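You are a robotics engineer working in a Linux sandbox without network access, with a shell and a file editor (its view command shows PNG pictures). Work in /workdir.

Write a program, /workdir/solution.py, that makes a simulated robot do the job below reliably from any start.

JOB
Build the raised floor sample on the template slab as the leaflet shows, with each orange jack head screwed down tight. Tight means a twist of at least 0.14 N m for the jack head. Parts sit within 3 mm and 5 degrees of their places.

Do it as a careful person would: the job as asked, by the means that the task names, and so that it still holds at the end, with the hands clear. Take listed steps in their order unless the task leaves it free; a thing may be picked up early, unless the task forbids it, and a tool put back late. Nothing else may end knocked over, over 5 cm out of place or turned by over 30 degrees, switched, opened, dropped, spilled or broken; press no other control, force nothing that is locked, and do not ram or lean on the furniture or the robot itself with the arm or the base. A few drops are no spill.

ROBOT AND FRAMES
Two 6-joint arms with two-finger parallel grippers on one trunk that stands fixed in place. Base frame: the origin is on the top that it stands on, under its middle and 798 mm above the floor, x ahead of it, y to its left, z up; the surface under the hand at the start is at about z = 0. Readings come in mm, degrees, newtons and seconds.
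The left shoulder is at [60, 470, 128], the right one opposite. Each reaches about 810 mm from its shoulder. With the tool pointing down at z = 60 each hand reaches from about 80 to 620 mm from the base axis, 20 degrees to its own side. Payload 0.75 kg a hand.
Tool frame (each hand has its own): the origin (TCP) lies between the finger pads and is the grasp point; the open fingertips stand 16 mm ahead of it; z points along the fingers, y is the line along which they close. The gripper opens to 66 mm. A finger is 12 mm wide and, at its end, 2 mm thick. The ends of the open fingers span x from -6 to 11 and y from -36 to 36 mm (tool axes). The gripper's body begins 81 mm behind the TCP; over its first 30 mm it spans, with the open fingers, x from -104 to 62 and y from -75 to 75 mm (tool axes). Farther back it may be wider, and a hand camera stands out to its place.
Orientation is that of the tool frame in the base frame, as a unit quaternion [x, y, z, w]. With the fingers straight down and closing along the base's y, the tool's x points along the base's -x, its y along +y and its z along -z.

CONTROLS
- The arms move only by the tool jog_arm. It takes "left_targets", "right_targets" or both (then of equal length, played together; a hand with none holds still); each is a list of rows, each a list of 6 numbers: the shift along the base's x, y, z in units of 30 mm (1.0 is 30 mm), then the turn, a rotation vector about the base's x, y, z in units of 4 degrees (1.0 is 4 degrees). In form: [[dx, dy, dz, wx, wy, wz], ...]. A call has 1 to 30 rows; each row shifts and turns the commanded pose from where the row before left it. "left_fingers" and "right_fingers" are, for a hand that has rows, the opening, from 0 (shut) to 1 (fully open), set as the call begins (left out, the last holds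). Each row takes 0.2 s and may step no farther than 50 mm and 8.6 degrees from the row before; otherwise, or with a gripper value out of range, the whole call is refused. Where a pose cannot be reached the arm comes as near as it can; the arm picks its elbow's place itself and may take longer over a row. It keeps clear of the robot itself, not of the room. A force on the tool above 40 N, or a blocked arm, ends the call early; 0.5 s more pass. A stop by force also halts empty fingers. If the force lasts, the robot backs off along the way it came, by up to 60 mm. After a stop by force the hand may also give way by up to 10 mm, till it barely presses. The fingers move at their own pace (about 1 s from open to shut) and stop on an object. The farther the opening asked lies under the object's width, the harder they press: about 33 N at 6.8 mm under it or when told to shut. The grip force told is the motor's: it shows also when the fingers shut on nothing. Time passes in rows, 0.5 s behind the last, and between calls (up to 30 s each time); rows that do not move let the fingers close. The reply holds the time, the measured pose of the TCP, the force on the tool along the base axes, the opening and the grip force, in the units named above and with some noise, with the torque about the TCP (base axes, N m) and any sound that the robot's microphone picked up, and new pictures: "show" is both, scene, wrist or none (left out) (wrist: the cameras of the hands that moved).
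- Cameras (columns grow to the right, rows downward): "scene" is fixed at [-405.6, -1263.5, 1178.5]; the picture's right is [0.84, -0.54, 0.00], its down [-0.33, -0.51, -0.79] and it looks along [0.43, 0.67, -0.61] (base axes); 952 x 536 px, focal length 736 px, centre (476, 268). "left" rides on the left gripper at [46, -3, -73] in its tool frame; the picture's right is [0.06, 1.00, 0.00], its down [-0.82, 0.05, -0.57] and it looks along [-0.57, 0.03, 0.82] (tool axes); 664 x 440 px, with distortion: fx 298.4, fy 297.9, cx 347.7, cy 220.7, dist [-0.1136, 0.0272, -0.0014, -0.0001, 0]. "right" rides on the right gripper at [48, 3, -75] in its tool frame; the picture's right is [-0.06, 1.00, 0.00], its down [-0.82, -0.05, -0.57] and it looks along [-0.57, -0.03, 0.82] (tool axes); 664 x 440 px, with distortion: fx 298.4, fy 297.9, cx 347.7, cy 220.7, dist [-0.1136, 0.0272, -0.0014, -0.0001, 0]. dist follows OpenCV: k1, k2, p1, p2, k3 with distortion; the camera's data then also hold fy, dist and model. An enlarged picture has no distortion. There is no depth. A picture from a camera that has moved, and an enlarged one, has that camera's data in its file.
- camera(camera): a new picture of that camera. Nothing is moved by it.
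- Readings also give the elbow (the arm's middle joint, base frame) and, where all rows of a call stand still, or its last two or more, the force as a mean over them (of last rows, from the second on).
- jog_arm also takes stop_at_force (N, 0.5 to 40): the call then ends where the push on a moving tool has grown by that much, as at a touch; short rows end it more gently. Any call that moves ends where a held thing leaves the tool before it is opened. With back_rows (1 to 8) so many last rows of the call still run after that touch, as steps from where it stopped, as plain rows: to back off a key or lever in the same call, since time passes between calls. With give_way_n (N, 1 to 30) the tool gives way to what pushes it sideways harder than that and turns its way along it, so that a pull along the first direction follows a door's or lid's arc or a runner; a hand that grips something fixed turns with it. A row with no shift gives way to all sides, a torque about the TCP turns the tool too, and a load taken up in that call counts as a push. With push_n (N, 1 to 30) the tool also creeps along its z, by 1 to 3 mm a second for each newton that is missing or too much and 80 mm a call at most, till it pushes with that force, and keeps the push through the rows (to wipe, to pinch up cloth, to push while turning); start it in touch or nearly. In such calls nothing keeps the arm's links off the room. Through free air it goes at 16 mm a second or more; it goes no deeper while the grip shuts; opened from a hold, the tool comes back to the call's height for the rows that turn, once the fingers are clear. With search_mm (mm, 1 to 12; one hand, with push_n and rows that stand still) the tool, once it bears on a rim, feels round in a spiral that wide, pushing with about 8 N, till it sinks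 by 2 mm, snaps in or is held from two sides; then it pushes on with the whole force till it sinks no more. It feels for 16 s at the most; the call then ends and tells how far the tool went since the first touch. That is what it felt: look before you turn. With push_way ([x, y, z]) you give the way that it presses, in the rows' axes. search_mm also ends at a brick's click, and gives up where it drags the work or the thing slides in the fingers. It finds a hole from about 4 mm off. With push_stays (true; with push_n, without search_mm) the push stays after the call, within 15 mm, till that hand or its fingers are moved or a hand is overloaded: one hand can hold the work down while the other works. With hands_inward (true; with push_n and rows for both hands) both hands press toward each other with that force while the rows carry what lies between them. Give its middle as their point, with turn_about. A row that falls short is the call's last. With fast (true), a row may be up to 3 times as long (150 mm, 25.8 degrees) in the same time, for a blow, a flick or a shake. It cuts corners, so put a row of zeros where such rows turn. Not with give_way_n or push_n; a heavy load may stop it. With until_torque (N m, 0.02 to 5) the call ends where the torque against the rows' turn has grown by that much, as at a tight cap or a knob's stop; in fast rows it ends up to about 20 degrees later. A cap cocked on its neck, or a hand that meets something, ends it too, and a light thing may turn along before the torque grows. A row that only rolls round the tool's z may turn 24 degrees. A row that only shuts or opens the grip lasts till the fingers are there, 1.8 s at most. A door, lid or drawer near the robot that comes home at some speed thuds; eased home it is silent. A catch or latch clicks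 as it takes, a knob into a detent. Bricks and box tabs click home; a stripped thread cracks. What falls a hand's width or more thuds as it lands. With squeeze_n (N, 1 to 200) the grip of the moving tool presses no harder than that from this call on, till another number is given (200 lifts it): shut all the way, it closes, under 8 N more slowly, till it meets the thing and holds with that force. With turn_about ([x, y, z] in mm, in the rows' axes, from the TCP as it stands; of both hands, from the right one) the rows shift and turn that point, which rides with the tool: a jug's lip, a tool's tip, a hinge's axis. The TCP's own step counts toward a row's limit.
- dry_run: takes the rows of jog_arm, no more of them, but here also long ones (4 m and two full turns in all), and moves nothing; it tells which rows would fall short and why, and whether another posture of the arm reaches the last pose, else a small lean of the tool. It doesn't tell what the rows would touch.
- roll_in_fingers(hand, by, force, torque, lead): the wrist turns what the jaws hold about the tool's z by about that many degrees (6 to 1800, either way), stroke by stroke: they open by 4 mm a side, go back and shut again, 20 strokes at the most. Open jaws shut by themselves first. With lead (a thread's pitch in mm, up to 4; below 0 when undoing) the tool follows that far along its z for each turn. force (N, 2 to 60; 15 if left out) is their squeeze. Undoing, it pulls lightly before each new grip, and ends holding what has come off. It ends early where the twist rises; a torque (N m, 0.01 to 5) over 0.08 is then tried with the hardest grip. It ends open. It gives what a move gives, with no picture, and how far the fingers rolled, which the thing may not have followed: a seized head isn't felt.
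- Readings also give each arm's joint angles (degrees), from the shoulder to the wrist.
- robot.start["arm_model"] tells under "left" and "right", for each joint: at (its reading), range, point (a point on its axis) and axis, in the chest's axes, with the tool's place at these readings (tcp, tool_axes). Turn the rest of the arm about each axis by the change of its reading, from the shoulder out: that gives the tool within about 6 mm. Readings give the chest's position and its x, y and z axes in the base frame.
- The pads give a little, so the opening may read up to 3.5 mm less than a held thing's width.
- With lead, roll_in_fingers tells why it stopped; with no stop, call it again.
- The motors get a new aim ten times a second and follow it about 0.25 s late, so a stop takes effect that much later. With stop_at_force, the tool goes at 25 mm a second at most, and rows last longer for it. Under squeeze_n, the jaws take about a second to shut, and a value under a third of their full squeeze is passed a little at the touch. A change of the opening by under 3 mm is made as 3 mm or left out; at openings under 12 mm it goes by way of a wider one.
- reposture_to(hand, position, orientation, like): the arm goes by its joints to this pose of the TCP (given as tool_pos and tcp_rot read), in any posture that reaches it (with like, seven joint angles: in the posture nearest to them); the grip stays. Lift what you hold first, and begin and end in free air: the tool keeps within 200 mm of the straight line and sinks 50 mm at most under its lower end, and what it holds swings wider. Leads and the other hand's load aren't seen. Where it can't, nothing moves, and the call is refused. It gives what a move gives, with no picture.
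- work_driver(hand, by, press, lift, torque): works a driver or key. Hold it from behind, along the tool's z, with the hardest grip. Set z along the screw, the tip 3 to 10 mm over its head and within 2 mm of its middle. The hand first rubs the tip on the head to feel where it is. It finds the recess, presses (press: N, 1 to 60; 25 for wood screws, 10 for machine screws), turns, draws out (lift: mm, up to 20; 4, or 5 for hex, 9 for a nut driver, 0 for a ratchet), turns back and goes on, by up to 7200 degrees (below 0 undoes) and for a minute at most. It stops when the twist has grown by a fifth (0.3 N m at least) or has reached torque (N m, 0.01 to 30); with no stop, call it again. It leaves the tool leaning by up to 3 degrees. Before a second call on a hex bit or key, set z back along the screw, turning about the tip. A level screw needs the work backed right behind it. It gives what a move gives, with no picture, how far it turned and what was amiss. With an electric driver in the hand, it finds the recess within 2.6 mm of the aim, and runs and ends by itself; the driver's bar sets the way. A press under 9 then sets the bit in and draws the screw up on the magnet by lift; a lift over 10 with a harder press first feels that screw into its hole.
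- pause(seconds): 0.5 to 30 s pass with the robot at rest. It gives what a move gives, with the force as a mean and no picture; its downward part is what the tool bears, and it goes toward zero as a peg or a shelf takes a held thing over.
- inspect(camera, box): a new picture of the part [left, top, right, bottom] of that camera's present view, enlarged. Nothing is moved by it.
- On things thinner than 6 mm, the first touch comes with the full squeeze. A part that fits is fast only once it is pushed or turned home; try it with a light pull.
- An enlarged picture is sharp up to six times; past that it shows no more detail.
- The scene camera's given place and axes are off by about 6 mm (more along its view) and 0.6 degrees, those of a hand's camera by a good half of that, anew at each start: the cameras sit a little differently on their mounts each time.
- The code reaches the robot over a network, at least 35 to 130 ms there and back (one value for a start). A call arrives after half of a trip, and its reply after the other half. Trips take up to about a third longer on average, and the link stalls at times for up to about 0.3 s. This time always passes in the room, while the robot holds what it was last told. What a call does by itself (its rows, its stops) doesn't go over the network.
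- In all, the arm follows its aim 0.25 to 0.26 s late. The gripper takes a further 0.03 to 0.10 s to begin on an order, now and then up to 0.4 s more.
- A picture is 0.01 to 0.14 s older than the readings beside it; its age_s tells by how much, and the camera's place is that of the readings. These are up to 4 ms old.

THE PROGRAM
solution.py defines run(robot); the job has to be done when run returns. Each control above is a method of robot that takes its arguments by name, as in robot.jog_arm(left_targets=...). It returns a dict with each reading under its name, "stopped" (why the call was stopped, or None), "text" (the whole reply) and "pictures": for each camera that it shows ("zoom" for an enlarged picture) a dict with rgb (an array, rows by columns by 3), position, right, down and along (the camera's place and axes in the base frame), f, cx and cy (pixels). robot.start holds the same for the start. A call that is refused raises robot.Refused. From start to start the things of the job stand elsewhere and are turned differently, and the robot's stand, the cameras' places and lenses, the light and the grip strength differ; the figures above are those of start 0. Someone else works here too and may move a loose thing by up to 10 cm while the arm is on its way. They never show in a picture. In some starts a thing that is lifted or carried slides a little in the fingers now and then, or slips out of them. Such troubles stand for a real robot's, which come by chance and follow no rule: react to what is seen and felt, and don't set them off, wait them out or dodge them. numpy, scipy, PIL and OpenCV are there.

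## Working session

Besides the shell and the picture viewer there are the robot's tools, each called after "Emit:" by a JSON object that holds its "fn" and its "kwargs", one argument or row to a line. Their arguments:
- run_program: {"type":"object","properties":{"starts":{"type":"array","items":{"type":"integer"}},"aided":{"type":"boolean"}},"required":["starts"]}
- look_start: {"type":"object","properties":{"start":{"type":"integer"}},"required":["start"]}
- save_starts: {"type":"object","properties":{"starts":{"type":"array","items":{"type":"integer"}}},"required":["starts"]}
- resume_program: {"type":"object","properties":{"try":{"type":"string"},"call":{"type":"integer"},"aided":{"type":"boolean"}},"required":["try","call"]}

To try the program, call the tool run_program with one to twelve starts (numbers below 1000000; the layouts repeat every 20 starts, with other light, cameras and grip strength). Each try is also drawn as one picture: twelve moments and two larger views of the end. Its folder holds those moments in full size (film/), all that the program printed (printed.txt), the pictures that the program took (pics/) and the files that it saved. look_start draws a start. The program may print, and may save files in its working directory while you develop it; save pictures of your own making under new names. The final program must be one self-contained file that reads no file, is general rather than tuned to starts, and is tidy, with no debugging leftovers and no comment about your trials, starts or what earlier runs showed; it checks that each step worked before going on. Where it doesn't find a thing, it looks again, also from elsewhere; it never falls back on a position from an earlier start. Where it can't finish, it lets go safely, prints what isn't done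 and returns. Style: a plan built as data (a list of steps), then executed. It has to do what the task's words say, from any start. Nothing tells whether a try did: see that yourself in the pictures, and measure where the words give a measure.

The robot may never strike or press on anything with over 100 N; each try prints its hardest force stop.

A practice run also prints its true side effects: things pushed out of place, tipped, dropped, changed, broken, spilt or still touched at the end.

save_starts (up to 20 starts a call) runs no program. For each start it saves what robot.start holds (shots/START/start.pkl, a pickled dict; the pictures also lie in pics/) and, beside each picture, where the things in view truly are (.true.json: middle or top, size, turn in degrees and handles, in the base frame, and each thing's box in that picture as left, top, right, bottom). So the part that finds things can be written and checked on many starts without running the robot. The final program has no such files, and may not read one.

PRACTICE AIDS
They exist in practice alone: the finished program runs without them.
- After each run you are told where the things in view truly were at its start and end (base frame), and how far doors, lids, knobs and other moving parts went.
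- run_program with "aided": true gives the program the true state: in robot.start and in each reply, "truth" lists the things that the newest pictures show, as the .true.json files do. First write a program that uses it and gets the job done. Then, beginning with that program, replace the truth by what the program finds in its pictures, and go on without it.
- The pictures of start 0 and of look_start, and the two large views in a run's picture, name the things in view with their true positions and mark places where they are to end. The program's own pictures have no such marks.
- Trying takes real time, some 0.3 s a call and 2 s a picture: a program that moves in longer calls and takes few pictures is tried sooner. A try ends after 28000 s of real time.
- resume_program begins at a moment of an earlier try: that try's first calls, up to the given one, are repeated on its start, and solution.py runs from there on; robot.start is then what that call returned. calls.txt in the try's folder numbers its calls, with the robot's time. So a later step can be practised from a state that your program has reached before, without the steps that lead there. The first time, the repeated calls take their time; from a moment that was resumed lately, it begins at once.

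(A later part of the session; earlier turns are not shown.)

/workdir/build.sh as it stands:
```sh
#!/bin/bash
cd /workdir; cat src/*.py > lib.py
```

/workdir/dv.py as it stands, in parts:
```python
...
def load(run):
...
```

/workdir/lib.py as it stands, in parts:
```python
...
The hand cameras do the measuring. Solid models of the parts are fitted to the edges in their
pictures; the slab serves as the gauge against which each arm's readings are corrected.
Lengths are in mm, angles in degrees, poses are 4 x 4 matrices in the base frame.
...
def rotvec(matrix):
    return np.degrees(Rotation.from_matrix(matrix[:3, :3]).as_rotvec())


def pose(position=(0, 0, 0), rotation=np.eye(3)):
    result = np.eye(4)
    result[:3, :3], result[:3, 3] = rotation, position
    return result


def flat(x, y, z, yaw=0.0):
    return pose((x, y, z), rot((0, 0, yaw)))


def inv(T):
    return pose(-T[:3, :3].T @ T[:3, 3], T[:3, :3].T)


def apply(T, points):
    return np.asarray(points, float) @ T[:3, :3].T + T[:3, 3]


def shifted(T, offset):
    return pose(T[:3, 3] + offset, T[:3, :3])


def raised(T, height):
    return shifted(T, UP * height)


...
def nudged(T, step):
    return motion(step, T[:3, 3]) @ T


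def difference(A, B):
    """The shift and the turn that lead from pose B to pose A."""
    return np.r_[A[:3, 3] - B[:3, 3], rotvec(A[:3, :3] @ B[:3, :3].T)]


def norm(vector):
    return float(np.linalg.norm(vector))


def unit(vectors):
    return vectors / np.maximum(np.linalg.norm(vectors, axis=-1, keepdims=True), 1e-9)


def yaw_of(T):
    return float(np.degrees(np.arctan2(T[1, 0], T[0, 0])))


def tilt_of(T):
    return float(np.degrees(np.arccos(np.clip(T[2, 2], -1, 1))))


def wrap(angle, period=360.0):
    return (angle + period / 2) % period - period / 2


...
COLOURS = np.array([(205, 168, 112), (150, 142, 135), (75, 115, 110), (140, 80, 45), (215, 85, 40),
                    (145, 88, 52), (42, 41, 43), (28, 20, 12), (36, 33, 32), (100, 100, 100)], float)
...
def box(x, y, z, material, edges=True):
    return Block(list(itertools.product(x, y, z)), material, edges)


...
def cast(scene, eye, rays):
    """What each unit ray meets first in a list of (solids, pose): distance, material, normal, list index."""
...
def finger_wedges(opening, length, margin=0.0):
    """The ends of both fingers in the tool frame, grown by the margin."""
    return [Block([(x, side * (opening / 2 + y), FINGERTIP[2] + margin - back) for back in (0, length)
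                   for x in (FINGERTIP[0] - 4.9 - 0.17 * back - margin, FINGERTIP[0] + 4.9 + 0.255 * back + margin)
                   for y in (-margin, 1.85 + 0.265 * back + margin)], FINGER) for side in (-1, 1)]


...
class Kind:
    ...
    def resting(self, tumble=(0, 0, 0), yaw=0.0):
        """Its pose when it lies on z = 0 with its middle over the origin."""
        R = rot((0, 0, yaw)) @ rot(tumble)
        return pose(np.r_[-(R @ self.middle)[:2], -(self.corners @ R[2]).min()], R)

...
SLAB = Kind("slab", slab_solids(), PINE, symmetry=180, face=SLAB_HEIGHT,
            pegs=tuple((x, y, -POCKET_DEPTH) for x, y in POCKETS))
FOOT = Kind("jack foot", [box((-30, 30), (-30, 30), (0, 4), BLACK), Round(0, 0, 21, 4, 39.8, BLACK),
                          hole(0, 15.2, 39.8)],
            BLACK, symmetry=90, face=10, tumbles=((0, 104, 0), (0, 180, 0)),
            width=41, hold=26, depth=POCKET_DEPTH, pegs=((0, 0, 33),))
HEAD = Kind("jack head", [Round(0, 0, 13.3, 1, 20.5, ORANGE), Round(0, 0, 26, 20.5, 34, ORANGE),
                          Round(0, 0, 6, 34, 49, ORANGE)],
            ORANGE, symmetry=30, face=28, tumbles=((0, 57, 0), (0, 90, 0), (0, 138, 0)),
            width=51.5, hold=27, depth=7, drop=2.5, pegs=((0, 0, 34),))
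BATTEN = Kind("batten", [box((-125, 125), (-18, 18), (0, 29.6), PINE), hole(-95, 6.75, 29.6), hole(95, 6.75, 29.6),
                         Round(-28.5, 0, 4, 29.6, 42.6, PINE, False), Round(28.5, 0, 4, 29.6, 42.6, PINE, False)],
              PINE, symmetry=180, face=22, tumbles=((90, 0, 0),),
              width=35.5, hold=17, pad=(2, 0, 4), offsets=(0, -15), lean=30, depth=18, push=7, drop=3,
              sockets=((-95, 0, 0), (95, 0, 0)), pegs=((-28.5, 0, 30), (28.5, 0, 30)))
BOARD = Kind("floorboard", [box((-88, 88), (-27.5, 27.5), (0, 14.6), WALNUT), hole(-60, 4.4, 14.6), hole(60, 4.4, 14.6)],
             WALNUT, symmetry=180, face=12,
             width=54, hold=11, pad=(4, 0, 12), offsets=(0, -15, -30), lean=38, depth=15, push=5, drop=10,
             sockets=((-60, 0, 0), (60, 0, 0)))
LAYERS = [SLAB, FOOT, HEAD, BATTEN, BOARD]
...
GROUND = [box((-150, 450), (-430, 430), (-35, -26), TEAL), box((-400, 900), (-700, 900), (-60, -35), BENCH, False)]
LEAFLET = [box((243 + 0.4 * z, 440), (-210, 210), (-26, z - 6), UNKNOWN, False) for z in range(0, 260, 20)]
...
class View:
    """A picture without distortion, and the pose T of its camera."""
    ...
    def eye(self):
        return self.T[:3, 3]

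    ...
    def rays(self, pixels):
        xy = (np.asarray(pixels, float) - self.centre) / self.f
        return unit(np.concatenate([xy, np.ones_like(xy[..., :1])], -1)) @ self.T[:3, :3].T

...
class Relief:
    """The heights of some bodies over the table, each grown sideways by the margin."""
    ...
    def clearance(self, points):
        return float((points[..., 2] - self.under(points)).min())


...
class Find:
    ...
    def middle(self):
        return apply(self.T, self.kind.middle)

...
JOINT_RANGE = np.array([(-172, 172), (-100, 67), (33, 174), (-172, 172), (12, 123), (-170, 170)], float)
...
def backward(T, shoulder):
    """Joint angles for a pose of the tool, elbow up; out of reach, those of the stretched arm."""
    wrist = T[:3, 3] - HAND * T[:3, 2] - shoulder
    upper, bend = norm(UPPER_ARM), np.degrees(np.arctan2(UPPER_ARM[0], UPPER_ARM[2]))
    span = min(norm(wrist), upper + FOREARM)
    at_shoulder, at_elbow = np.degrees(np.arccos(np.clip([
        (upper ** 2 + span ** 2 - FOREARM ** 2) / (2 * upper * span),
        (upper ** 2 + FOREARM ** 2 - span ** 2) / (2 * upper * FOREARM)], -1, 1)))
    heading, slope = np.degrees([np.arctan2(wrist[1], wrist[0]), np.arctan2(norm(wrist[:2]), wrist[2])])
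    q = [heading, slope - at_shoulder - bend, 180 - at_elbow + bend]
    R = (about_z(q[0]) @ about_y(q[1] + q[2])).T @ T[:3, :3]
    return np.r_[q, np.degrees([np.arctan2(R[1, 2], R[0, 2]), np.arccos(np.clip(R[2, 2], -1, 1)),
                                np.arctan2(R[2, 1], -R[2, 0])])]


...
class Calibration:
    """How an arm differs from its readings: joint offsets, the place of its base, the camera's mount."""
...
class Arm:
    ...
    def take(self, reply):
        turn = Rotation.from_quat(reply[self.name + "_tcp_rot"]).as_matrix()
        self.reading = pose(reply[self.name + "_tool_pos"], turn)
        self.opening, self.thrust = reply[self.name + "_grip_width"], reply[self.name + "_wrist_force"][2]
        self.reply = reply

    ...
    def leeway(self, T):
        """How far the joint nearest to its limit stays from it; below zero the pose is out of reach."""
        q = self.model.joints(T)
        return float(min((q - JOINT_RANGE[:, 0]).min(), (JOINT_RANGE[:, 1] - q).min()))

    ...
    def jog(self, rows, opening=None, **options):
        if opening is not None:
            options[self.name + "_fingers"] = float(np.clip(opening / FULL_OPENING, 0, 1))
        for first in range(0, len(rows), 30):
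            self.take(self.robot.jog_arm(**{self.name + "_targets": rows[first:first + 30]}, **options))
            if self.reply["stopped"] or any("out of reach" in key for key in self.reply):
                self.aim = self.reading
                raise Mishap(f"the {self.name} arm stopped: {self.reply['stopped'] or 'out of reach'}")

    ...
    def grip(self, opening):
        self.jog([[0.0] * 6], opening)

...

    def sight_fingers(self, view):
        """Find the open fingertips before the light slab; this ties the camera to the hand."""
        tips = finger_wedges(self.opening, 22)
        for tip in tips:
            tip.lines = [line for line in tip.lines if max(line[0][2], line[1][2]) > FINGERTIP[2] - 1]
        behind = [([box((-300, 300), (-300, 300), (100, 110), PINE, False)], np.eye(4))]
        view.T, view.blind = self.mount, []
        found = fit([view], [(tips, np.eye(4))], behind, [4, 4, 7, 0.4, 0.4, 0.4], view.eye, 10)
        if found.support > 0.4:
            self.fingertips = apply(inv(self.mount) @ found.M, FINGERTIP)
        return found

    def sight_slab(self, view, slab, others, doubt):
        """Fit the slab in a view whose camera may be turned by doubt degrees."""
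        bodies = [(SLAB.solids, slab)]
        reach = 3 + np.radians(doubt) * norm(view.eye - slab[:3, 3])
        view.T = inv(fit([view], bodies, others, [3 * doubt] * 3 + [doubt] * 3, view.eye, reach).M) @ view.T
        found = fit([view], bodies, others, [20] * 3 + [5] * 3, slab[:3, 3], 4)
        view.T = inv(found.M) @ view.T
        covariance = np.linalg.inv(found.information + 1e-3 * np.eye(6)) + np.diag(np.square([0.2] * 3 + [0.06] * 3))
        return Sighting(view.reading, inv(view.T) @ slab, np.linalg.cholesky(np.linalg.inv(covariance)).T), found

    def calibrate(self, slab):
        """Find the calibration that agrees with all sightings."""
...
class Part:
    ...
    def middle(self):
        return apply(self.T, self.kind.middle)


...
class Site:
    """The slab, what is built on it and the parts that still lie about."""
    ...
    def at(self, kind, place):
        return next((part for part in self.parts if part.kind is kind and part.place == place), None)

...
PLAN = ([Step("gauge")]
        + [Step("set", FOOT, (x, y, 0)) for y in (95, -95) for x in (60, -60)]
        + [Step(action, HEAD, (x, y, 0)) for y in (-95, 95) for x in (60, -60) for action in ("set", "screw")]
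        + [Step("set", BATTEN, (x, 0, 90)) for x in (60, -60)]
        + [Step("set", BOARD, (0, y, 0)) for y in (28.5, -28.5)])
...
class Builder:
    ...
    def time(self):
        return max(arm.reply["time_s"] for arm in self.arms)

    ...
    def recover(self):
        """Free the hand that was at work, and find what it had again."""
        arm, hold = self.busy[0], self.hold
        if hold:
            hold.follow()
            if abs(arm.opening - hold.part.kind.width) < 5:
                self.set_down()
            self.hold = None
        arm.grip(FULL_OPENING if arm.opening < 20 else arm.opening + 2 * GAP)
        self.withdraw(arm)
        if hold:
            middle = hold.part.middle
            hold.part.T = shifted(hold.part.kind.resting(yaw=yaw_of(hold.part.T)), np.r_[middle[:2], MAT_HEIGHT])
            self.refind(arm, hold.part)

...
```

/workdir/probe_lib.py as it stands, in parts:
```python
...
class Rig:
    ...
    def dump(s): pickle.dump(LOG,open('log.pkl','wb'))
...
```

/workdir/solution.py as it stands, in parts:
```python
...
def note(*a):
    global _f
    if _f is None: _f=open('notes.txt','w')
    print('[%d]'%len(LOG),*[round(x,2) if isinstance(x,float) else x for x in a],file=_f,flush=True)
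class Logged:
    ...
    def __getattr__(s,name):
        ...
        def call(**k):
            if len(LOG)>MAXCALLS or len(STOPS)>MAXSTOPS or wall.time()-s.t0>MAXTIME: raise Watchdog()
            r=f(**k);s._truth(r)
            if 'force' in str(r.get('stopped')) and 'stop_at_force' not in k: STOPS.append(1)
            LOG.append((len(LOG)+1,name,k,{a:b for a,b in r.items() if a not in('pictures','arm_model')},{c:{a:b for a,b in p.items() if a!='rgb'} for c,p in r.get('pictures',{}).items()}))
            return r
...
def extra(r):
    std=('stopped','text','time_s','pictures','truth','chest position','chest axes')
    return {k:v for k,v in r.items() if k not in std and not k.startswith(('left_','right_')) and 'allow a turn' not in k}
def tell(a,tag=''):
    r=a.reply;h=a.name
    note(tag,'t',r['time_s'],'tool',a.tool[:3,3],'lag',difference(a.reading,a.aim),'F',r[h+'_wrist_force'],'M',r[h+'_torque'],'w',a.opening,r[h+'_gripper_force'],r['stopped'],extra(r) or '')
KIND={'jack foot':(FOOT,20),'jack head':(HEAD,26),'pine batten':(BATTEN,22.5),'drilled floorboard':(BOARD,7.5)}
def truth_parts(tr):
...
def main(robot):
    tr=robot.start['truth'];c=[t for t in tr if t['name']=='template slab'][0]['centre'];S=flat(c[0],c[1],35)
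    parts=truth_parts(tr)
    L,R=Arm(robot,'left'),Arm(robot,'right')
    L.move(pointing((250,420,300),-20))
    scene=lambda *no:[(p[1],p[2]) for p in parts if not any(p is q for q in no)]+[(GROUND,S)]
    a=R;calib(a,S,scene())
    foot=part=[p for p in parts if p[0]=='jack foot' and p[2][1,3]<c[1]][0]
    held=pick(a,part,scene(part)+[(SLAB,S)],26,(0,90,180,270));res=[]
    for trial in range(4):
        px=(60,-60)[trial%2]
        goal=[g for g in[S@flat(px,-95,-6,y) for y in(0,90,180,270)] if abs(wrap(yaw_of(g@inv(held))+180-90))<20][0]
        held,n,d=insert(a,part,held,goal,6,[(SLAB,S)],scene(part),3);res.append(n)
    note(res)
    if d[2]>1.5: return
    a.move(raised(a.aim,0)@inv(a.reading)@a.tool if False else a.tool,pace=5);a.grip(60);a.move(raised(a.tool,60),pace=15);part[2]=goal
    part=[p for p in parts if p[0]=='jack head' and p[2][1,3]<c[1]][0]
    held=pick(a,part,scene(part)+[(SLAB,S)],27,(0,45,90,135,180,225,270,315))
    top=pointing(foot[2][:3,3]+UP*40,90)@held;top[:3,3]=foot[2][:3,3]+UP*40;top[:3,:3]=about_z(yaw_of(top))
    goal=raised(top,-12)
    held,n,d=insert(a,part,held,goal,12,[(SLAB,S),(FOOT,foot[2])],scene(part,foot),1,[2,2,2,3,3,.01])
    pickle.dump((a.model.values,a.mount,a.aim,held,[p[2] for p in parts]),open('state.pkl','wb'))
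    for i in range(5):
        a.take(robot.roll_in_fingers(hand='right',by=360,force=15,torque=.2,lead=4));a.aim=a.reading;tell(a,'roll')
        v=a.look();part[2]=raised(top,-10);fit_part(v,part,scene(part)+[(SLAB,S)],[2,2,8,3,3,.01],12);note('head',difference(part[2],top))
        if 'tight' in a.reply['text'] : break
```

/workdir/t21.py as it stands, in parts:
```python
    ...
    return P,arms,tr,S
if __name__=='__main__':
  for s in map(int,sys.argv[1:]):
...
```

```bash
cd /workdir && cat > devtail.py <<'EOF'


# ================= dev harness
import time as wall, pickle, base64, zlib, traceback, sys
np.set_printoptions(suppress=True,precision=1,linewidth=220)
LOG=[];_f=None;MAXCALLS=1800;MAXWALL=5000;MAXSTOPS=10;STOPS=[];T0=wall.time();NOW=[0.];RESUME=None;UNTIL=99;BASE=0
class Watchdog(BaseException): pass
def note(*a):
    global _f
    if _f is None: _f=open('notes.txt','w')
    print('[%d t%.0f w%.0f]'%(BASE+len(LOG),NOW[0],wall.time()-T0),*[round(float(x),2) if isinstance(x,(float,np.floating)) else x for x in a],file=_f,flush=True)
class Logged:
    def __init__(s,robot): s._r=robot;s.start=robot.start;s.Refused=robot.Refused
    def __getattr__(s,name):
        f=getattr(s._r,name)
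        def call(**k):
            if len(LOG)>MAXCALLS or len(STOPS)>MAXSTOPS or wall.time()-T0>MAXWALL: raise Watchdog()
            w=wall.time();r=f(**k);NOW[0]=r.get('time_s',NOW[0])
            if 'force' in str(r.get('stopped')): STOPS.append(1)
            d={a:b for a,b in r.items() if a not in('pictures','arm_model')};d['wall']=wall.time()-w
            LOG.append((BASE+len(LOG)+1,name,k,d,{c:{a:b for a,b in p.items() if a!='rgb'} for c,p in r.get('pictures',{}).items()}))
            e={k:v for k,v in r.items() if k not in('stopped','text','time_s','pictures','truth','chest position','chest axes') and not k.startswith(('left_','right_')) and 'allow a turn' not in k}
            if r.get('stopped') or e: note('   !',name,r.get('stopped'),e)
            return r
        return call
def P6(T): return np.r_[T[:3,3],tilt_of(T),yaw_of(T)]
def spy(owner,name,after,before=None):
    f=getattr(owner,name) if owner else globals()[name]
    def g(*a,**k):
        if before: before(*a,**k)
        r=f(*a,**k)
        if after: after(r,*a,**k)
        return r
    setattr(owner,name,g) if owner else globals().__setitem__(name,g)
def lean(T): return 180-tilt_of(T)
spy(Arm,'sight_slab',lambda r,a,*_:note('  slab',a.name,r[1].support,int(r[1].count)))
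spy(Arm,'sight_fingers',lambda r,a,*_:note('  fingers',r.support,difference(r.M,np.eye(4))[:3]))
spy(Builder,'gauge',lambda r,b,*_:[note('cal',a.name,a.model.values,'chi',float((a.calibrate(b.site.slab.T)**2).sum()),'slab',P6(b.site.slab.T)) for a in b.arms])
spy(Builder,'survey',lambda r,b,*_:[note('  has',p.kind.name,P6(p.T)) for p in b.site.parts if p.place is None])
spy(Site,'search',lambda r,s,v,k,*_:note('   search',k.name,' | '.join('%.2f(%.2f) %s t%d'%(f.score,f.support,f.middle.round(),tilt_of(f.T)) for f in r if f.score>.45)))
spy(None,'allot',lambda w,*_:note('  way',w.cost,w.arm.name,P6(w.part.T),'lean',lean(w.pick),lean(w.put),'yaw',round(wrap(yaw_of(w.pick)+180)),round(wrap(yaw_of(w.put)+180)),'grip',w.grip[:3,3],'leeway',w.arm.leeway(w.pick),w.arm.leeway(w.put)))
spy(Arm,'descend',lambda r,a,g:note('  down',difference(a.tool,g),'F',a.thrust))
spy(Builder,'take',lambda r,b,a,*_:note('  took',a.opening,a.reply[a.name+'_gripper_force']))
_ex=[0]
spy(Builder,'examine',lambda r,b,v:note('  held',difference(inv(_ex[0])@b.hold.T,np.eye(4)),'w',b.hold.arm.opening),lambda b,v:_ex.__setitem__(0,b.hold.T))
_in=[0]
spy(None,'refit',lambda r,v,k,T,*_:_in[0] or note('    refit',k.name,r[1],difference(r[0],T)))
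spy(None,'search',lambda *a,**k:_in.__setitem__(0,0),lambda *a,**k:_in.__setitem__(0,1))
_lf=[]
spy(None,'fit',lambda r,*a,**k:_lf.append(r))
spy(Site,'locate',lambda r,s,v,p:note('    locate',[(round(f.support,2),int(f.count)) for f in _lf],'slab',P6(s.slab.T),'corr',np.r_[apply(r,p)-p,rotvec(r)]),lambda *a:_lf.clear())
_hist=[]
spy(Arm,'jog',lambda r,a,*_,**k:_hist.append((a.tool,a.thrust)))
spy(Arm,'lower',lambda r,a,g,*_:note('  lower',r,' '.join('%.1f,%.1f,%.1f,%.1f:%.0f'%(*difference(T,g)[[0,1,2,5]],F) for T,F in _hist[-14:])),lambda *a:_hist.clear())
spy(Builder,'measure',lambda r,b,a,p,*g:note('  measured',p.kind.name,P6(inv(b.site.slab.T)@p.T)))
spy(Builder,'press',None,lambda *a:note('  press'))
spy(Builder,'set_down',None,lambda *a:note('  set_down'))
spy(Builder,'refind',None,lambda *a:note('  refind'))
def print(*a,_p=print,**k):
    if 'file' not in k: note('MISHAP',*a)
    _p(*a,**k)
def snapshot(b):
    return dict(arms=[(a.model.values,a.mount,a.aim,a.gains,{k:v for k,v in a.lens.items() if k!='rgb'}) for a in b.arms],busy=[b.arms.index(a) for a in b.busy],
                ground=b.site.ground[1],slab=b.site.slab.T,parts=[(LAYERS.index(p.kind),p.T,p.place) for p in b.site.parts],call=BASE+len(LOG))
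def restore(b,s):
    for a,(v,m,aim,g,lens) in zip(b.arms,s['arms']): a.mount=m;a.model=Calibration(v,a.shoulder,m);a.aim=aim;a.gains=g
    b.busy=[b.arms[i] for i in s['busy']];b.site=Site(s['ground']);b.site.slab.T=s['slab'];b.site.parts=[Part(LAYERS[k],T,pl) for k,T,pl in s['parts']]
SNAPS={};_attempt=Builder.attempt
def attempt(b,step):
    global BASE
    i=[s is step for s in PLAN].index(True)
    if RESUME:
        if i<RESUME['step']: return True
        if i==RESUME['step']: restore(b,RESUME);BASE=RESUME['call']
    if i>=UNTIL: return True
    if b.site: SNAPS[i]=dict(snapshot(b),step=i)
    note('STEP',i,step);return _attempt(b,step)
Builder.attempt=attempt
_run=run
def run(robot):
    if RESUME:
        robot.start['pictures']={n:dict(a[4],rgb=np.zeros((440,664,3),np.uint8)) for n,a in zip(('right','left'),RESUME['arms'])}
    try: _run(Logged(robot))
    except BaseException: print(traceback.format_exc()[-700:])
    finally:
        note('END');pickle.dump(LOG,open('log.pkl','wb'));pickle.dump(SNAPS,open('snaps.pkl','wb'))
EOF
cat > mk.sh <<'EOF'
#!/bin/sh
# mk.sh [extra.py ...] -> solution.py (program + dev harness)
./build.sh; cat lib.py devtail.py "$@" > solution.py; python3 -c "import ast;ast.parse(open('solution.py').read())"
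EOF
cat > mock.py <<'EOF'
"""crude stand-in robot: ideal kinematics, ray-cast pictures; for catching logic and reach errors"""
import sys,json,pickle,os,importlib.util
sp=importlib.util.spec_from_file_location('sol',os.environ.get('SOL','/workdir/solution.py'));S=importlib.util.module_from_spec(sp);sys.modules['sol']=S;sp.loader.exec_module(S)
from sol import *
K={'jack foot':FOOT,'jack head':HEAD,'pine batten':BATTEN,'drilled floorboard':BOARD}
class Mock:
    class Refused(Exception): pass
    def __init__(s,n):
        st=pickle.load(open('/workdir/shots/%d/start.pkl'%n,'rb'));s.start=st;s.t=0
        t=json.load(open('/workdir/shots/%d/pics/000_scene.true.json'%n));t=t if isinstance(t,list) else t['things']
        c=[e for e in t if e['name']=='template slab'][0]['centre'];s.S=flat(c[0],c[1],35);s.parts=[]
        for e in t:
            if e['name'] in K:
                k=K[e['name']];T=k.resting((0,57,0) if e['tilt']>30 else (0,0,0),e['yaw']+(90 if k is BOARD else 0))
                s.parts.append([k,shifted(T,np.r_[e['centre'][:2],9 if abs(e['centre'][1]-c[1])<445 and e['tilt']<30 else 0])])
        s.aim={h:pose(st[h+'_tool_pos'],Rotation.from_quat(st[h+'_tcp_rot']).as_matrix()) for h in('left','right')};s.at=dict(s.aim)
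        s.mount={h:inv(s.aim[h])@View(st['pictures'][h]).T for h in s.aim};s.w={h:66. for h in s.aim};s.held={h:None for h in s.aim};s.F={h:0 for h in s.aim}
    def reply(s,**k):
        r=dict(time_s=s.t,stopped=None,text='',pictures={});r.update(k)
        for h in s.aim: r.update({h+'_tool_pos':s.at[h][:3,3].tolist(),h+'_tcp_rot':Rotation.from_matrix(s.at[h][:3,:3]).as_quat().tolist(),h+'_grip_width':s.w[h],h+'_wrist_force':[0,0,s.F[h]],h+'_gripper_force':0})
        return r
    def floor(s,p):
        k,T=p;l=inv(s.S)@T
        if abs(l[0,3])<100 and abs(l[1,3])<130: return {FOOT:29,HEAD:62,BATTEN:83.6,BOARD:113.6}[k]
        return -5
    def jog_arm(s,**k):
        h='left' if 'left_targets' in k else 'right';sh=np.array([60,470 if h=='left' else -470,128.]);s.t+=.6;out={}
        if h+'_fingers' in k:
            w=66*k[h+'_fingers']
            if s.held[h] and w>s.w[h]+2: s.held[h][0][1][2,3]=min(s.held[h][0][1][2,3],s.floor(s.held[h][0])) if s.floor(s.held[h][0])>0 else s.held[h][0][1][2,3];s.held[h]=None
            if not s.held[h]:
                s.w[h]=w
                for p in s.parts:
                    d=apply(inv(s.at[h]),apply(p[1],(0,0,p[0].hold)))
                    if w==0 and abs(d[1])<6 and norm(d-p[0].pad)<(36 if p[0].radius>60 else 6) and abs((s.at[h]@[*p[0].pad,1])[2]-apply(p[1],(0,0,p[0].hold))[2])<5: s.held[h]=(p,inv(s.at[h])@p[1]);s.w[h]=p[0].width
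        for row in k[h+'_targets']:
            d=np.array(row)*(30,30,30,4,4,4);assert norm(d[:3])<=50 and norm(d[3:])<=8.6,d
            s.aim[h]=s.at[h]=nudged(s.aim[h],d);s.t+=.2;s.F[h]=0
            q=backward(s.aim[h],sh)
            if q[2]<30 or (q>JOINT_RANGE[:,1]+5).any() or (q<JOINT_RANGE[:,0]-5).any(): out={'out of reach':q.round().tolist()}
            if s.held[h]:
                p,T=s.held[h];p[1]=s.at[h]@T;up=s.floor(p)-p[1][2,3]
                if 0<up<20: s.at[h]=raised(s.aim[h],up);s.F[h]=up;p[1]=s.at[h]@T
                cl=Relief([(q[0].solids,q[1]) for q in s.parts if q is not p]+[(SLAB.solids,s.S),(LEAFLET,s.S)]).clearance(apply(p[1],p[0].corners))
                if cl<5 and norm(d[:2])>8: S.note('MOCK low carry',cl)
        return s.reply(**out)
    def roll_in_fingers(s,hand,**k):
        p=min(s.parts,key=lambda p:norm(apply(p[1],(0,0,27))-s.at[hand][:3,3]));assert p[0] is HEAD
        p[1][2,3]=49.6;s.aim[hand]=s.at[hand]=raised(s.at[hand],-12);s.t+=85
        return s.reply(stopped='the twist at the wrist rose to the torque asked for')
    def inspect(s,camera,box):
        L=s.start['pictures'][camera];z=664/(box[2]-box[0]);T=s.at[camera]@s.mount[camera]
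        p=dict(f=L['f']*z*.88,cx=(L['cx']-box[0])*z,cy=(L['cy']-box[1])*z,position=T[:3,3],right=T[:3,0],down=T[:3,1],along=T[:3,2],rgb=np.zeros((440,664,3),np.uint8));v=View(p)
        px=np.mgrid[0:664,0:440].transpose(2,1,0).reshape(-1,2)
        d,m,n,o=cast([(GROUND,s.S),(LEAFLET[::4],s.S),(SLAB.solids,s.S),(finger_wedges(s.w[camera],80),s.at[camera])]+[(k.solids,T) for k,T in s.parts],v.eye,v.rays(px))
        p['rgb']=np.clip(COLOURS[m]*(.7+.35*n@unit(np.array([.3,.5,.8])))[:,None]+np.random.randn(len(m),3),0,255).reshape(440,664,3).astype(np.uint8)
        return dict(pictures={'zoom':p})
if __name__=='__main__':
    n=int(sys.argv[1]);os.makedirs('/workdir/mock/%d'%n,exist_ok=True);os.chdir('/workdir/mock/%d'%n)
    m=Mock(n);S.run(m)
    for k,T in m.parts: S.note('FINAL',k.name,P6(inv(m.S)@T))
EOF
./mk.sh; export OMP_NUM_THREADS=1 OPENBLAS_NUM_THREADS=1; (timeout 500 python3 mock.py 0 & timeout 500 python3 mock.py 13; wait); cut -c1-200 mock/0/notes.txt | head -120
```

```text
set batten at (60, 0): the slab isn't seen where it was
set batten at (60, 0): the slab isn't seen where it was
set batten at (60, 0): the slab isn't seen where it was
set batten at (60, 0): the slab isn't seen where it was
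set batten at (60, 0): the slab isn't seen where it was
Not done: set batten at (60, 0); set batten at (-60, 0); set floorboard at (0, 28.5); set floorboard at (0, -28.5)
set jack head at (60, -95): the slab isn't seen where it was
set batten at (60, 0): the slab isn't seen where it was
set batten at (60, 0): the slab isn't seen where it was
set batten at (60, 0): the slab isn't seen where it was
set batten at (60, 0): the slab isn't seen where it was
set batten at (60, 0): the slab isn't seen where it was
Not done: set batten at (60, 0); set batten at (-60, 0); set floorboard at (0, 28.5); set floorboard at (0, -28.5)
[0 t0 w0] STEP 0 gauge slab
[4 t6 w2]   slab right 0.83 101
[6 t8 w2]   fingers 0.83 [-0. -0.  0.]
[7 t8 w3]   slab right 0.81 214
[9 t11 w3]   slab right 0.84 90
[11 t16 w4]   slab right 0.83 148
[13 t19 w4]   slab right 0.82 123
[15 t21 w5]   slab right 0.73 136
[17 t24 w5]   slab right 0.79 162
[21 t30 w7]   slab left 0.72 78
[23 t32 w8]   fingers 0.75 [-0.  0. -0.]
[24 t32 w8]   slab left 0.74 197
[26 t35 w9]   slab left 0.82 90
[28 t40 w9]   slab left 0.82 133
[30 t43 w10]   slab left 0.79 123
[32 t45 w10]   slab left 0.69 131
[34 t48 w11]   slab left 0.73 150
[34 t48 w11] cal right [-0.   0.   0.1 -0.  -0.   0.  -0.  -0.1 -0.1  0.  -0.   0.   0.   0.  -0.  -0.   0.  -0. ] chi 0.28 slab [344.9 -30.2  35.    0.    0. ]
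[34 t48 w11] cal left [-0.  -0.   0.   0.   0.  -0.  -0.  -0.3 -0.2  0.   0.  -0.  -0.   0.   0.  -0.  -0.  -0. ] chi 0.75 slab [344.9 -30.2  35.    0.    0. ]
[34 t48 w11] STEP 1 set jack foot at (60, 95)
[36 t52 w11]    search jack foot 0.81(0.82) [501. 271.  29.] t0
[36 t52 w12]    search jack head 0.79(0.73) [425. 424.  24.] t0
[36 t52 w13]    search batten 
[36 t52 w14]    search floorboard 0.83(0.85) [530.  79.  16.] t0 | 0.74(0.85) [ 530. -140.   16.] t0
[38 t54 w15]    search jack foot 0.82(0.82) [328. 334.  29.] t0 | 0.80(0.79) [501. 271.  28.] t0
[38 t54 w15]    search jack head 0.79(0.75) [310. 476.  23.] t0 | 0.68(0.79) [425. 424.  24.] t0
[38 t54 w17]    search batten 0.62(0.70) [330. 170.  30.] t0
[38 t54 w18]    search floorboard 
[40 t57 w19]    search jack foot 0.81(0.81) [328. 334.  29.] t0 | 0.66(0.74) [501. 271.  28.] t0
[40 t57 w19]    search jack head 0.80(0.73) [425. 424.  23.] t0 | 0.59(0.53) [310. 476.  23.] t0 | 0.49(0.47) [523. 157.  34.] t1
[40 t57 w22]    search batten 0.74(0.83) [306. 174.  30.] t0
[40 t57 w22]    search floorboard 0.82(0.74) [530.  79.  16.] t0 | 0.62(0.55) [343. 159.  15.] t7
[43 t62 w23]    search jack foot 
[43 t62 w23]    search jack head 0.83(0.76) [ 493. -314.   32.] t0 | 0.76(0.78) [ 459. -487.   22.] t56 | 0.45(0.40) [523. -91.  35.] t1
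[43 t62 w25]    search batten 
[43 t62 w26]    search floorboard 0.84(0.85) [ 530. -140.   16.] t0 | 0.54(0.48) [529. -20.  18.] t1
[45 t64 w27]    search jack foot 0.81(0.82) [ 371. -293.   29.] t0 | 0.81(0.81) [ 309. -379.   29.] t0
[45 t64 w27]    search jack head 0.83(0.76) [ 493. -314.   33.] t0 | 0.59(0.65) [ 458. -485.   24.] t54
[45 t64 w30]    search batten 0.73(0.85) [ 350. -225.   30.] t0
[45 t64 w30]    search floorboard 
[47 t67 w31]    search jack foot 0.81(0.82) [ 309. -379.   29.] t0 | 0.73(0.66) [ 371. -293.   28.] t0
[47 t67 w32]    search jack head 0.76(0.76) [ 493. -314.   32.] t0 | 0.75(0.75) [ 459. -486.   23.] t57 | 0.51(0.51) [ 524. -216.   33.] t1
[47 t67 w34]    search batten 0.83(0.84) [ 350. -225.   30.] t0
[47 t67 w34]    search floorboard 0.83(0.78) [ 530. -140.   16.] t0 | 0.61(0.54) [ 389. -217.   15.] t7 | 0.59(0.55) [ 310. -219.   17.] t7
[47 t67 w34]   has floorboard [ 530.  -140.2    8.8    0.2   90. ]
[47 t67 w34]   has batten [ 349.9 -225.1    8.6    0.5   -0. ]
[47 t67 w34]   has jack head [ 493.  -314.2    7.7    0.3   -0. ]
[47 t67 w34]   has floorboard [530.2  79.4   8.4   0.2  90. ]
[47 t67 w34]   has jack foot [327.7 333.8   9.5   0.3  54. ]
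[47 t67 w34]   has jack foot [ 370.9 -293.2    8.6    0.2   17. ]
[47 t67 w34]   has jack foot [500.9 270.6   9.2   0.1  74.1]
[47 t67 w34]   has jack foot [ 308.9 -379.3    9.     0.3   12. ]
[47 t67 w34]   has jack head [425.1 423.5  -2.    0.2   0. ]
[47 t67 w34]   has jack head [309.9 476.   -2.    0.6  -0. ]
[47 t67 w34]   has jack head [ 479.9 -487.7    8.7   56.8  179.2]
[47 t67 w34]   has batten [305.9 174.5   8.5   0.5 167.7]
[47 t67 w35]   way 0.4 left [327.7 333.8   9.5   0.3  54. ] lean 0.28 0.0 yaw -36 -90 grip [ 0.  0. 26.] leeway 38.9 26.96
[50 t72 w35]    search jack foot 0.79(0.79) [328. 334.  29.] t0 | 0.79(0.79) [328. 334.  29.] t0
[54 t76 w35]   down [-0. -0.  0.  0.  0. -0.] F 0
[56 t78 w35]   took 41 0
[58 t81 w35]     refit jack foot 0.82 [-0. -0. -0. -0. -0. -0.]
[58 t81 w35]   held [ 0. -0. -0.  0. -0. -0.] w 41
[58 t81 w36]     locate [(0.82, 126)] slab [344.9 -30.3  35.    0.   -0. ] corr [-0.  0. -0.  0.  0.  0.]
[69 t90 w36]   lower -0.01 -0.0,0.0,16.0,-0.0:0 -0.0,0.0,14.0,-0.0:0 0.0,0.0,12.0,-0.0:0 0.0,0.0,10.0,0.0:0 0.0,-0.0,8.0,0.0:0 0.0,-0.0,6.0,-0.0:0 -0.0,0.0,4.0,-0.0:0 -0.0,0.0,2.0,-0.0:0 -0.0,0.0,0.0,
[73 t93 w36]     locate [(0.82, 146)] slab [344.9 -30.2  35.    0.    0. ] corr [-0. -0.  0.  0. -0. -0.]
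[73 t93 w36]     refit jack foot 0.74 [ 0.2  0.2  0.2  0.1 -0.3  0.1]
[73 t93 w36]     refit jack foot 0.74 [ 0.2  0.2  0.2  0.1 -0.3  0.1]
[73 t93 w36]   measured jack foot [ 60.2  95.1  -5.8   0.3 -89.9]
[73 t93 w36] STEP 2 set jack foot at (-60, 95)
[73 t93 w36]   way 0.36 left [500.9 270.6   9.2   0.1  74.1] lean 0.07 0.0 yaw -16 -90 grip [ 0.  0. 26.] leeway 35.58 40.76
[75 t96 w37]    search jack foot 0.79(0.80) [501. 271.  29.] t0 | 0.79(0.80) [501. 271.  29.] t0
[79 t100 w37]   down [ 0. -0.  0. -0. -0. -0.] F 0
[81 t103 w37]   took 41 0
[83 t106 w37]     refit jack foot 0.82 [-0.  -0.1 -0.  -0.   0.   0. ]
[83 t106 w37]   held [ 0.1 -0.  -0.  -0.  -0.   0. ] w 41
[83 t106 w37]     locate [(0.81, 118)] slab [344.9 -30.3  35.    0.   -0. ] corr [ 0.  0.  0.  0. -0. -0.]
[94 t115 w37]   lower -0.01 -0.0,0.0,16.0,0.0:0 0.0,-0.0,14.0,0.0:0 0.0,-0.0,12.0,0.0:0 -0.0,0.0,10.0,0.0:0 0.0,-0.0,8.0,0.0:0 0.0,-0.0,6.0,-0.0:0 -0.0,-0.0,4.0,-0.0:0 -0.0,0.0,2.0,-0.0:0 -0.0,0.0,-0.
[98 t118 w38]     locate [(0.81, 157)] slab [344.9 -30.3  35.    0.   -0. ] corr [-0.  -0.   0.1  0.  -0.1 -0. ]
[98 t118 w38]     refit jack foot 0.74 [ 0.2  0.1  0.3  0.1 -0.3  0.2]
[98 t118 w38]     refit jack foot 0.74 [ 0.2  0.1  0.3  0.1 -0.3  0.2]
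[98 t118 w38]   measured jack foot [-59.8  95.2  -5.7   0.3 -89.8]
[98 t118 w38] STEP 3 set jack foot at (60, -95)
[98 t118 w38]   way 0.41 right [ 308.9 -379.3    9.     0.3   12. ] lean 0.29 0.0 yaw 12 90 grip [ 0.  0. 26.] leeway 37.1 36.23
[101 t123 w38]    search jack foot 0.79(0.81) [ 309. -379.   29.] t0 | 0.79(0.81) [ 309. -379.   29.] t0
[105 t127 w38]   down [ 0.  0. -0.  0. -0.  0.] F 0
[107 t130 w38]   took 41 0
[109 t133 w39]     refit jack foot 0.85 [-0.   0.1  0.1  0.2  0.   0. ]
[109 t133 w39]   held [ 0.1  0.   0.1  0.  -0.2  0. ] w 41
[109 t133 w39]     locate [(0.82, 151)] slab [344.9 -30.1  35.    0.    0. ] corr [ 0.  0.  0.  0. -0. -0.]
[120 t142 w39]   lower 0.03 0.0,0.0,16.0,0.0:0 0.0,0.0,14.0,0.0:0 0.0,-0.0,12.0,0.0:0 -0.0,0.0,10.0,0.0:0 -0.0,-0.0,8.0,0.0:0 0.0,0.0,6.0,-0.0:0 0.0,-0.0,4.0,0.0:0 -0.0,0.0,2.0,0.0:0 0.0,-0.0,0.0,-0.0
[124 t145 w39]     locate [(0.82, 168)] slab [344.9 -30.2  35.    0.    0. ] corr [-0. -0.  0.  0. -0. -0.]
[124 t145 w39]     refit jack foot 0.76 [ 0.2 -0.1  0.2 -0.  -0.2  0.1]
[124 t145 w39]     refit jack foot 0.76 [ 0.2 -0.1  0.2 -0.  -0.3  0.1]
[124 t145 w39]   measured jack foot [ 60.2 -95.   -5.8   0.2  90.1]
[124 t145 w39] STEP 4 set jack foot at (-60, -95)
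[124 t145 w39]   way 0.38 right [ 370.9 -293.2    8.6    0.2   17. ] lean 0.21 0.0 yaw 17 90 grip [ 0.  0. 26.] leeway 42.15 49.54
[126 t148 w40]    search jack foot 0.80(0.81) [ 371. -293.   29.] t0 | 0.80(0.81) [ 371. -293.   29.] t0
[130 t152 w40]   down [ 0.  0. -0.  0. -0.  0.] F 0
[132 t155 w40]   took 41 0
[134 t158 w40]     refit jack foot 0.85 [-0.   0.1 -0.   0.1  0.  -0. ]
[134 t158 w40]   held [ 0.1  0.  -0.   0.  -0.1 -0. ] w 41
[134 t158 w40]     locate [(0.8, 152)] slab [344.9 -30.1  35.    0.    0. ] corr [ 0.   0.   0.1  0.  -0.1 -0. ]
[145 t167 w40]   lower 0.05 0.0,0.0,16.0,0.0:0 0.0,0.0,14.0,0.0:0 0.0,-0.0,12.0,0.0:0 -0.0,0.0,10.0,0.0:0 0.0,0.0,8.0,0.0:0 -0.0,-0.0,6.0,-0.0:0 -0.0,-0.0,4.0,-0.0:0 -0.0,-0.0,2.0,-0.0:0 0.0,-0.0,0.1,
[149 t170 w41]     locate [(0.82, 201)] slab [344.9 -30.2  35.    0.    0. ] corr [-0.   0.   0.1 -0.  -0.   0. ]
[149 t170 w41]     refit jack foot 0.76 [ 0.2 -0.1  0.3 -0.1 -0.2  0.1]
[149 t170 w41]     refit jack foot 0.76 [ 0.2 -0.1  0.3 -0.1 -0.2  0.1]
[149 t170 w41]   measured jack foot [-59.8 -95.1  -5.7   0.2  90.1]
[149 t170 w41] STEP 5 set jack head at (60, -95)
[149 t170 w41]   way 16.65 right [ 479.9 -487.7    8.7   56.8  179.2] lean 11.79 45.0 yaw -2 120 grip [ 0.  0. 27.] leeway 27.3 23.21
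[151 t174 w42]    search jack head 0.76(0.78) [ 459. -486.   24.] t56 | 0.76(0.77) [ 459. -486.   24.] t57
[155 t177 w42]   down [ 0.  0.  0. -0. -0.  0.] F 0
[157 t180 w42]   took 51.5 0
[159 t185 w42]     refit jack head 0.76 [ 0.1  0.2  0.1  0.3 -0.2 -0. ]
[159 t185 w42]   held [ 0.1 -0.1  0.1 -0.3 -0.1 -0. ] w 51.5
[159 t185 w42] MISHAP set jack head at (60, -95): the slab isn't seen where it was
[159 t185 w42]   set_down
[171 t197 w42]   lower -6.0 0.0,0.0,14.0,0.0:0 0.0,0.0,12.0,0.0:0 0.0,0.0,10.0,0.0:0 0.0,0.0,8.0,-0.0:0 -0.0,-0.0,6.0,0.0:0 0.0,0.0,4.0,0.0:0 -0.0,0.0,2.0,0.0:0 0.0,0.0,0.0,0.0:0 -0.0,0.0,-2.0,0.0:0 -
[173 t199 w42]   refind
[175 t204 w43]    search jack head 0.83(0.77) [ 300. -300.   29.] t0 | 0.83(0.77) [ 300. -300.   29.] t0
[175 t204 w43]   way 0.27 right [ 299.6 -300.5    4.     0.5 -180. ] lean 0.49 0.0 yaw 30 120 grip [ 0.  0. 27.] leeway 37.91 38.23
```

```bash
cd /workdir && python3 - <<'EOF'
s=open('devtail.py').read()
s=s.replace("spy(None,'fit',lambda r,*a,**k:_lf.append(r))","spy(None,'fit',lambda r,*a,**k:(_lf.append(r),_lf.__setitem__(slice(None),_lf[-2:])))")
s=s.replace("if 'file' not in k: note('MISHAP',*a)","if 'file' not in k: note('MISHAP',*a,[(round(f.support,2),int(f.count)) for f in _lf])")
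open('devtail.py','w').write(s)
EOF
grep -E "STEP|way|MISHAP|MOCK|!" mock/0/notes.txt | cut -c1-200 | sed -n 10,60p; grep -E "STEP|way|MISHAP|MOCK|!|locate" mock/13/notes.txt | cut -c1-200 | head -70
```

```text
[149 t170 w41] STEP 5 set jack head at (60, -95)
[149 t170 w41]   way 16.65 right [ 479.9 -487.7    8.7   56.8  179.2] lean 11.79 45.0 yaw -2 120 grip [ 0.  0. 27.] leeway 27.3 23.21
[159 t185 w42] MISHAP set jack head at (60, -95): the slab isn't seen where it was
[175 t204 w43]   way 0.27 right [ 299.6 -300.5    4.     0.5 -180. ] lean 0.49 0.0 yaw 30 120 grip [ 0.  0. 27.] leeway 37.91 38.23
[201 t229 w45] STEP 6 screw jack head at (60, -95)
[208 t320 w45]    ! roll_in_fingers the twist at the wrist rose to the torque asked for {}
[211 t323 w46] STEP 7 set jack head at (-60, -95)
[211 t323 w46]   way 0.05 right [ 493.  -314.2    7.7    0.3   -0. ] lean 0.34 0.0 yaw 30 60 grip [ 0.  0. 27.] leeway 39.45 52.24
[237 t348 w47] STEP 8 screw jack head at (-60, -95)
[244 t438 w48]    ! roll_in_fingers the twist at the wrist rose to the torque asked for {}
[247 t441 w48] STEP 9 set jack head at (60, 95)
[247 t441 w48]   way 0.25 left [309.9 476.   -2.    0.6  -0. ] lean 0.56 0.0 yaw 0 -120 grip [ 0.  0. 27.] leeway 34.61 25.22
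[274 t470 w50] STEP 10 screw jack head at (60, 95)
[281 t561 w50]    ! roll_in_fingers the twist at the wrist rose to the torque asked for {}
[284 t563 w51] STEP 11 set jack head at (-60, 95)
[284 t563 w51]   way 0.18 left [425.1 423.5  -2.    0.2   0. ] lean 0.2 0.0 yaw -60 -60 grip [ 0.  0. 27.] leeway 40.88 43.08
[310 t589 w52] STEP 12 screw jack head at (-60, 95)
[317 t679 w53]    ! roll_in_fingers the twist at the wrist rose to the torque asked for {}
[320 t682 w53] STEP 13 set batten at (60, 0)
[320 t682 w53]   way 2.31 right [ 349.9 -225.1    8.6    0.5   -0. ] lean 4.98 5.0 yaw 0 90 grip [-13.4   0.   21.2] leeway 37.78 21.61
[331 t698 w55] MISHAP set batten at (60, 0): the slab isn't seen where it was
[346 t715 w57]   way 4.47 right [ 334.8 -210.4    5.1    0.1    0. ] lean 4.98 5.0 yaw 0 90 grip [-13.4   0.   21.2] leeway 36.92 21.61
[356 t728 w59] MISHAP set batten at (60, 0): the slab isn't seen where it was
[371 t745 w60]   way 4.38 right [ 334.7 -210.4    5.2    0.1    0. ] lean 4.9 5.0 yaw 0 90 grip [-13.4   0.   21.2] leeway 37.04 21.61
[381 t757 w62] MISHAP set batten at (60, 0): the slab isn't seen where it was
[396 t775 w64]   way 4.43 right [ 334.7 -210.4    5.2    0.1    0. ] lean 4.92 5.0 yaw 0 90 grip [-13.4   0.   21.2] leeway 36.99 21.61
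[406 t787 w65] MISHAP set batten at (60, 0): the slab isn't seen where it was
[421 t804 w67]   way 4.45 right [ 334.7 -210.4    5.2    0.1    0. ] lean 4.94 5.0 yaw 0 90 grip [-13.4   0.   21.2] leeway 37.01 21.61
[431 t817 w69] MISHAP set batten at (60, 0): the slab isn't seen where it was
[446 t834 w70] MISHAP Not done: set batten at (60, 0); set batten at (-60, 0); set floorboard at (0, 28.5); set floorboard at (0, -28.5)
[0 t0 w0] STEP 0 gauge slab
[34 t48 w11] STEP 1 set jack foot at (60, 95)
[47 t67 w35]   way 5.35 left [323.1 225.7   9.    0.2  80.9] lean 14.92 15.0 yaw -9 -90 grip [ 0.  0. 26.] leeway 27.04 10.57
[58 t82 w36]     locate [(0.8, 187)] slab [ 344.9 -130.2   35.     0.    -0. ] corr [-0.  0. -0.  0.  0.  0.]
[73 t94 w36]     locate [(0.81, 161)] slab [ 345.  -130.2   35.     0.    -0. ] corr [-0. -0.  0.  0. -0. -0.]
[73 t94 w36] STEP 2 set jack foot at (-60, 95)
[73 t94 w36]   way 0.4 left [436.2 358.8  -0.5   0.1  10.8] lean 0.13 0.0 yaw 11 -90 grip [ 0.  0. 26.] leeway 43.09 19.5
[83 t108 w37]     locate [(0.81, 126)] slab [ 345.  -130.2   35.     0.    -0. ] corr [ 0.  0. -0.  0. -0. -0.]
[98 t121 w38]     locate [(0.81, 166)] slab [ 344.9 -130.2   35.     0.    -0. ] corr [-0.  -0.   0.1  0.  -0.  -0. ]
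[98 t121 w38] STEP 3 set jack foot at (60, -95)
[98 t121 w38]   way 0.45 right [ 414.7 -415.3    8.9    0.3   -0.2] lean 0.31 0.0 yaw 0 90 grip [ 0.  0. 26.] leeway 42.4 47.71
[109 t136 w39]     locate [(0.82, 150)] slab [ 344.9 -130.1   35.     0.     0. ] corr [ 0.  -0.   0.2 -0.  -0.1  0. ]
[124 t149 w39]     locate [(0.82, 171)] slab [ 344.9 -130.2   35.     0.     0. ] corr [-0.  0.  0. -0. -0.  0.]
[124 t149 w40] STEP 4 set jack foot at (-60, -95)
[124 t149 w40]   way 0.5 right [ 283.8 -466.3    8.9    0.1   53.9] lean 0.09 0.0 yaw -36 90 grip [ 0.  0. 26.] leeway 31.04 44.11
[134 t164 w41]     locate [(0.81, 154)] slab [ 344.9 -130.1   35.     0.     0. ] corr [ 0.  -0.   0.1 -0.  -0.1  0. ]
[149 t176 w41]     locate [(0.8, 199)] slab [ 345.  -130.1   35.     0.    -0. ] corr [ 0.   0.   0.2 -0.   0.  -0. ]
[149 t176 w41] STEP 5 set jack head at (60, -95)
[149 t176 w42]   way 0.32 right [ 338.6 -557.6    6.4    0.2    0. ] lean 0.18 0.0 yaw -30 120 grip [ 0.  0. 27.] leeway 37.8 50.3
[159 t192 w43]     locate [(0.77, 139)] slab [ 344.9 -130.3   35.     0.    -0. ] corr [ 0.  -0.  -0.1  0.   0.   0. ]
[175 t205 w43]     locate [(0.8, 144)] slab [ 344.9 -130.3   35.     0.     0. ] corr [-0. -0. -0.  0. -0. -0.]
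[175 t205 w43] STEP 6 screw jack head at (60, -95)
[177 t207 w44]     locate [(0.82, 268)] slab [ 345.  -130.1   35.     0.    -0. ] corr [-0.   0.   0.2 -0.  -0.   0. ]
[182 t296 w44]    ! roll_in_fingers the twist at the wrist rose to the torque asked for {}
[185 t298 w44]     locate [(0.69, 232)] slab [ 345.  -130.1   35.     0.     0. ] corr [-0.1  0.   0.2 -0.  -0.1  0. ]
[185 t298 w44] STEP 7 set jack head at (-60, -95)
[185 t298 w44]   way 0.05 right [ 489.9 -471.3    7.1    0.4    0. ] lean 0.4 0.0 yaw 0 60 grip [ 0.  0. 27.] leeway 44.59 50.71
[195 t312 w45]     locate [(0.79, 108)] slab [ 344.9 -130.2   35.     0.    -0. ] corr [-0.  -0.  -0.2  0.  -0.  -0. ]
[211 t325 w46]     locate [(0.81, 133)] slab [ 345.  -130.3   35.     0.    -0. ] corr [ 0.1 -0.   0.   0.1  0.1  0. ]
[211 t325 w46] STEP 8 screw jack head at (-60, -95)
[213 t326 w46]     locate [(0.81, 191)] slab [ 345.  -130.2   35.     0.    -0. ] corr [ 0. -0.  0.  0.  0.  0.]
[218 t415 w46]    ! roll_in_fingers the twist at the wrist rose to the torque asked for {}
[221 t417 w47]     locate [(0.62, 147)] slab [ 345.  -130.2   35.     0.    -0. ] corr [ 0.  -0.1 -0.1  0.1  0.   0. ]
[221 t417 w47] STEP 9 set jack head at (60, 95)
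[221 t417 w47]   way 4.84 left [527.3 222.8   7.5   0.5  -0. ] lean 22.23 22.5 yaw -30 -90 grip [ 0.  0. 27.] leeway 26.48 18.55
[232 t433 w48]     locate [(0.78, 197)] slab [ 345.  -130.3   35.     0.    -0. ] corr [ 0.  -0.   0.2  0.   0.   0. ]
[248 t446 w49]     locate [(0.8, 192)] slab [ 345.  -130.3   35.     0.    -0.1] corr [-0.  -0.1  0.3  0.1 -0.  -0. ]
[248 t446 w49] STEP 10 screw jack head at (60, 95)
[251 t453 w49]     locate [(0.8, 295)] slab [ 345.1 -130.2   35.     0.    -0. ] corr [-0.1 -0.   0.   0.  -0.1 -0. ]
[256 t542 w49]    ! roll_in_fingers the twist at the wrist rose to the torque asked for {}
[259 t545 w50]     locate [(0.67, 250)] slab [ 345.1 -130.1   35.     0.    -0. ] corr [-0.1 -0.1  0.2  0.1 -0.1 -0. ]
[259 t545 w50] STEP 11 set jack head at (-60, 95)
[259 t545 w50]   way 0.79 left [292.2 322.9  -1.8   0.5  -0. ] lean 8.01 7.5 yaw -90 -60 grip [ 0.  0. 27.] leeway 31.23 27.77
[270 t562 w51]     locate [(0.78, 151)] slab [ 345.  -130.2   35.     0.    -0. ] corr [-0.  -0.  -0.1  0.  -0.  -0. ]
[286 t575 w52]     locate [(0.79, 155)] slab [ 344.9 -130.1   35.     0.    -0. ] corr [-0.   0.  -0.2 -0.  -0.   0. ]
[286 t575 w52] STEP 12 screw jack head at (-60, 95)
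[288 t576 w52]     locate [(0.8, 209)] slab [ 344.9 -130.1   35.     0.    -0. ] corr [-0.  -0.  -0.2  0.  -0.  -0. ]
[293 t665 w52]    ! roll_in_fingers the twist at the wrist rose to the torque asked for {}
[296 t668 w53]     locate [(0.63, 174)] slab [ 344.9 -130.1   35.     0.    -0.1] corr [-0.1 -0.  -0.1  0.1 -0.1 -0. ]
[296 t668 w53] STEP 13 set batten at (60, 0)
[296 t668 w53]   way 9.0 right [350.   64.5   8.5   0.6  -0.3] lean 14.65 15.0 yaw 0 90 grip [-14.1   0.   21.4] leeway 7.18 47.8
[307 t685 w55] MISHAP set batten at (60, 0): the slab isn't seen where it was
[322 t702 w56]   way 1.27 right [ 349.8 -325.1    8.6    0.3   -0.1] lean 0.25 0.0 yaw 0 90 grip [ 2.  0. 21.] leeway 38.85 39.44
[332 t714 w58] MISHAP set batten at (60, 0): the slab isn't seen where it was
[347 t731 w60]   way 2.73 right [ 439.6 -400.6    5.3    0.3   -0. ] lean 0.29 0.0 yaw 0 90 grip [ 2.  0. 21.] leeway 43.24 39.44
[357 t744 w61] MISHAP set batten at (60, 0): the slab isn't seen where it was
[373 t762 w62]   way 2.73 right [ 335.  -310.6    5.4    0.4   -0. ] lean 0.38 0.0 yaw 0 90 grip [ 2.  0. 21.] leeway 38.18 39.44
[383 t774 w64] MISHAP set batten at (60, 0): the slab isn't seen where it was
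[398 t791 w66]   way 2.78 right [ 334.9 -310.6    5.3    0.3   -0. ] lean 0.34 0.0 yaw 0 90 grip [ 2.  0. 21.] leeway 38.15 39.44
[408 t803 w68] MISHAP set batten at (60, 0): the slab isn't seen where it was
[423 t820 w69] MISHAP Not done: set batten at (60, 0); set batten at (-60, 0); set floorboard at (0, 28.5); set floorboard at (0, -28.5)
```

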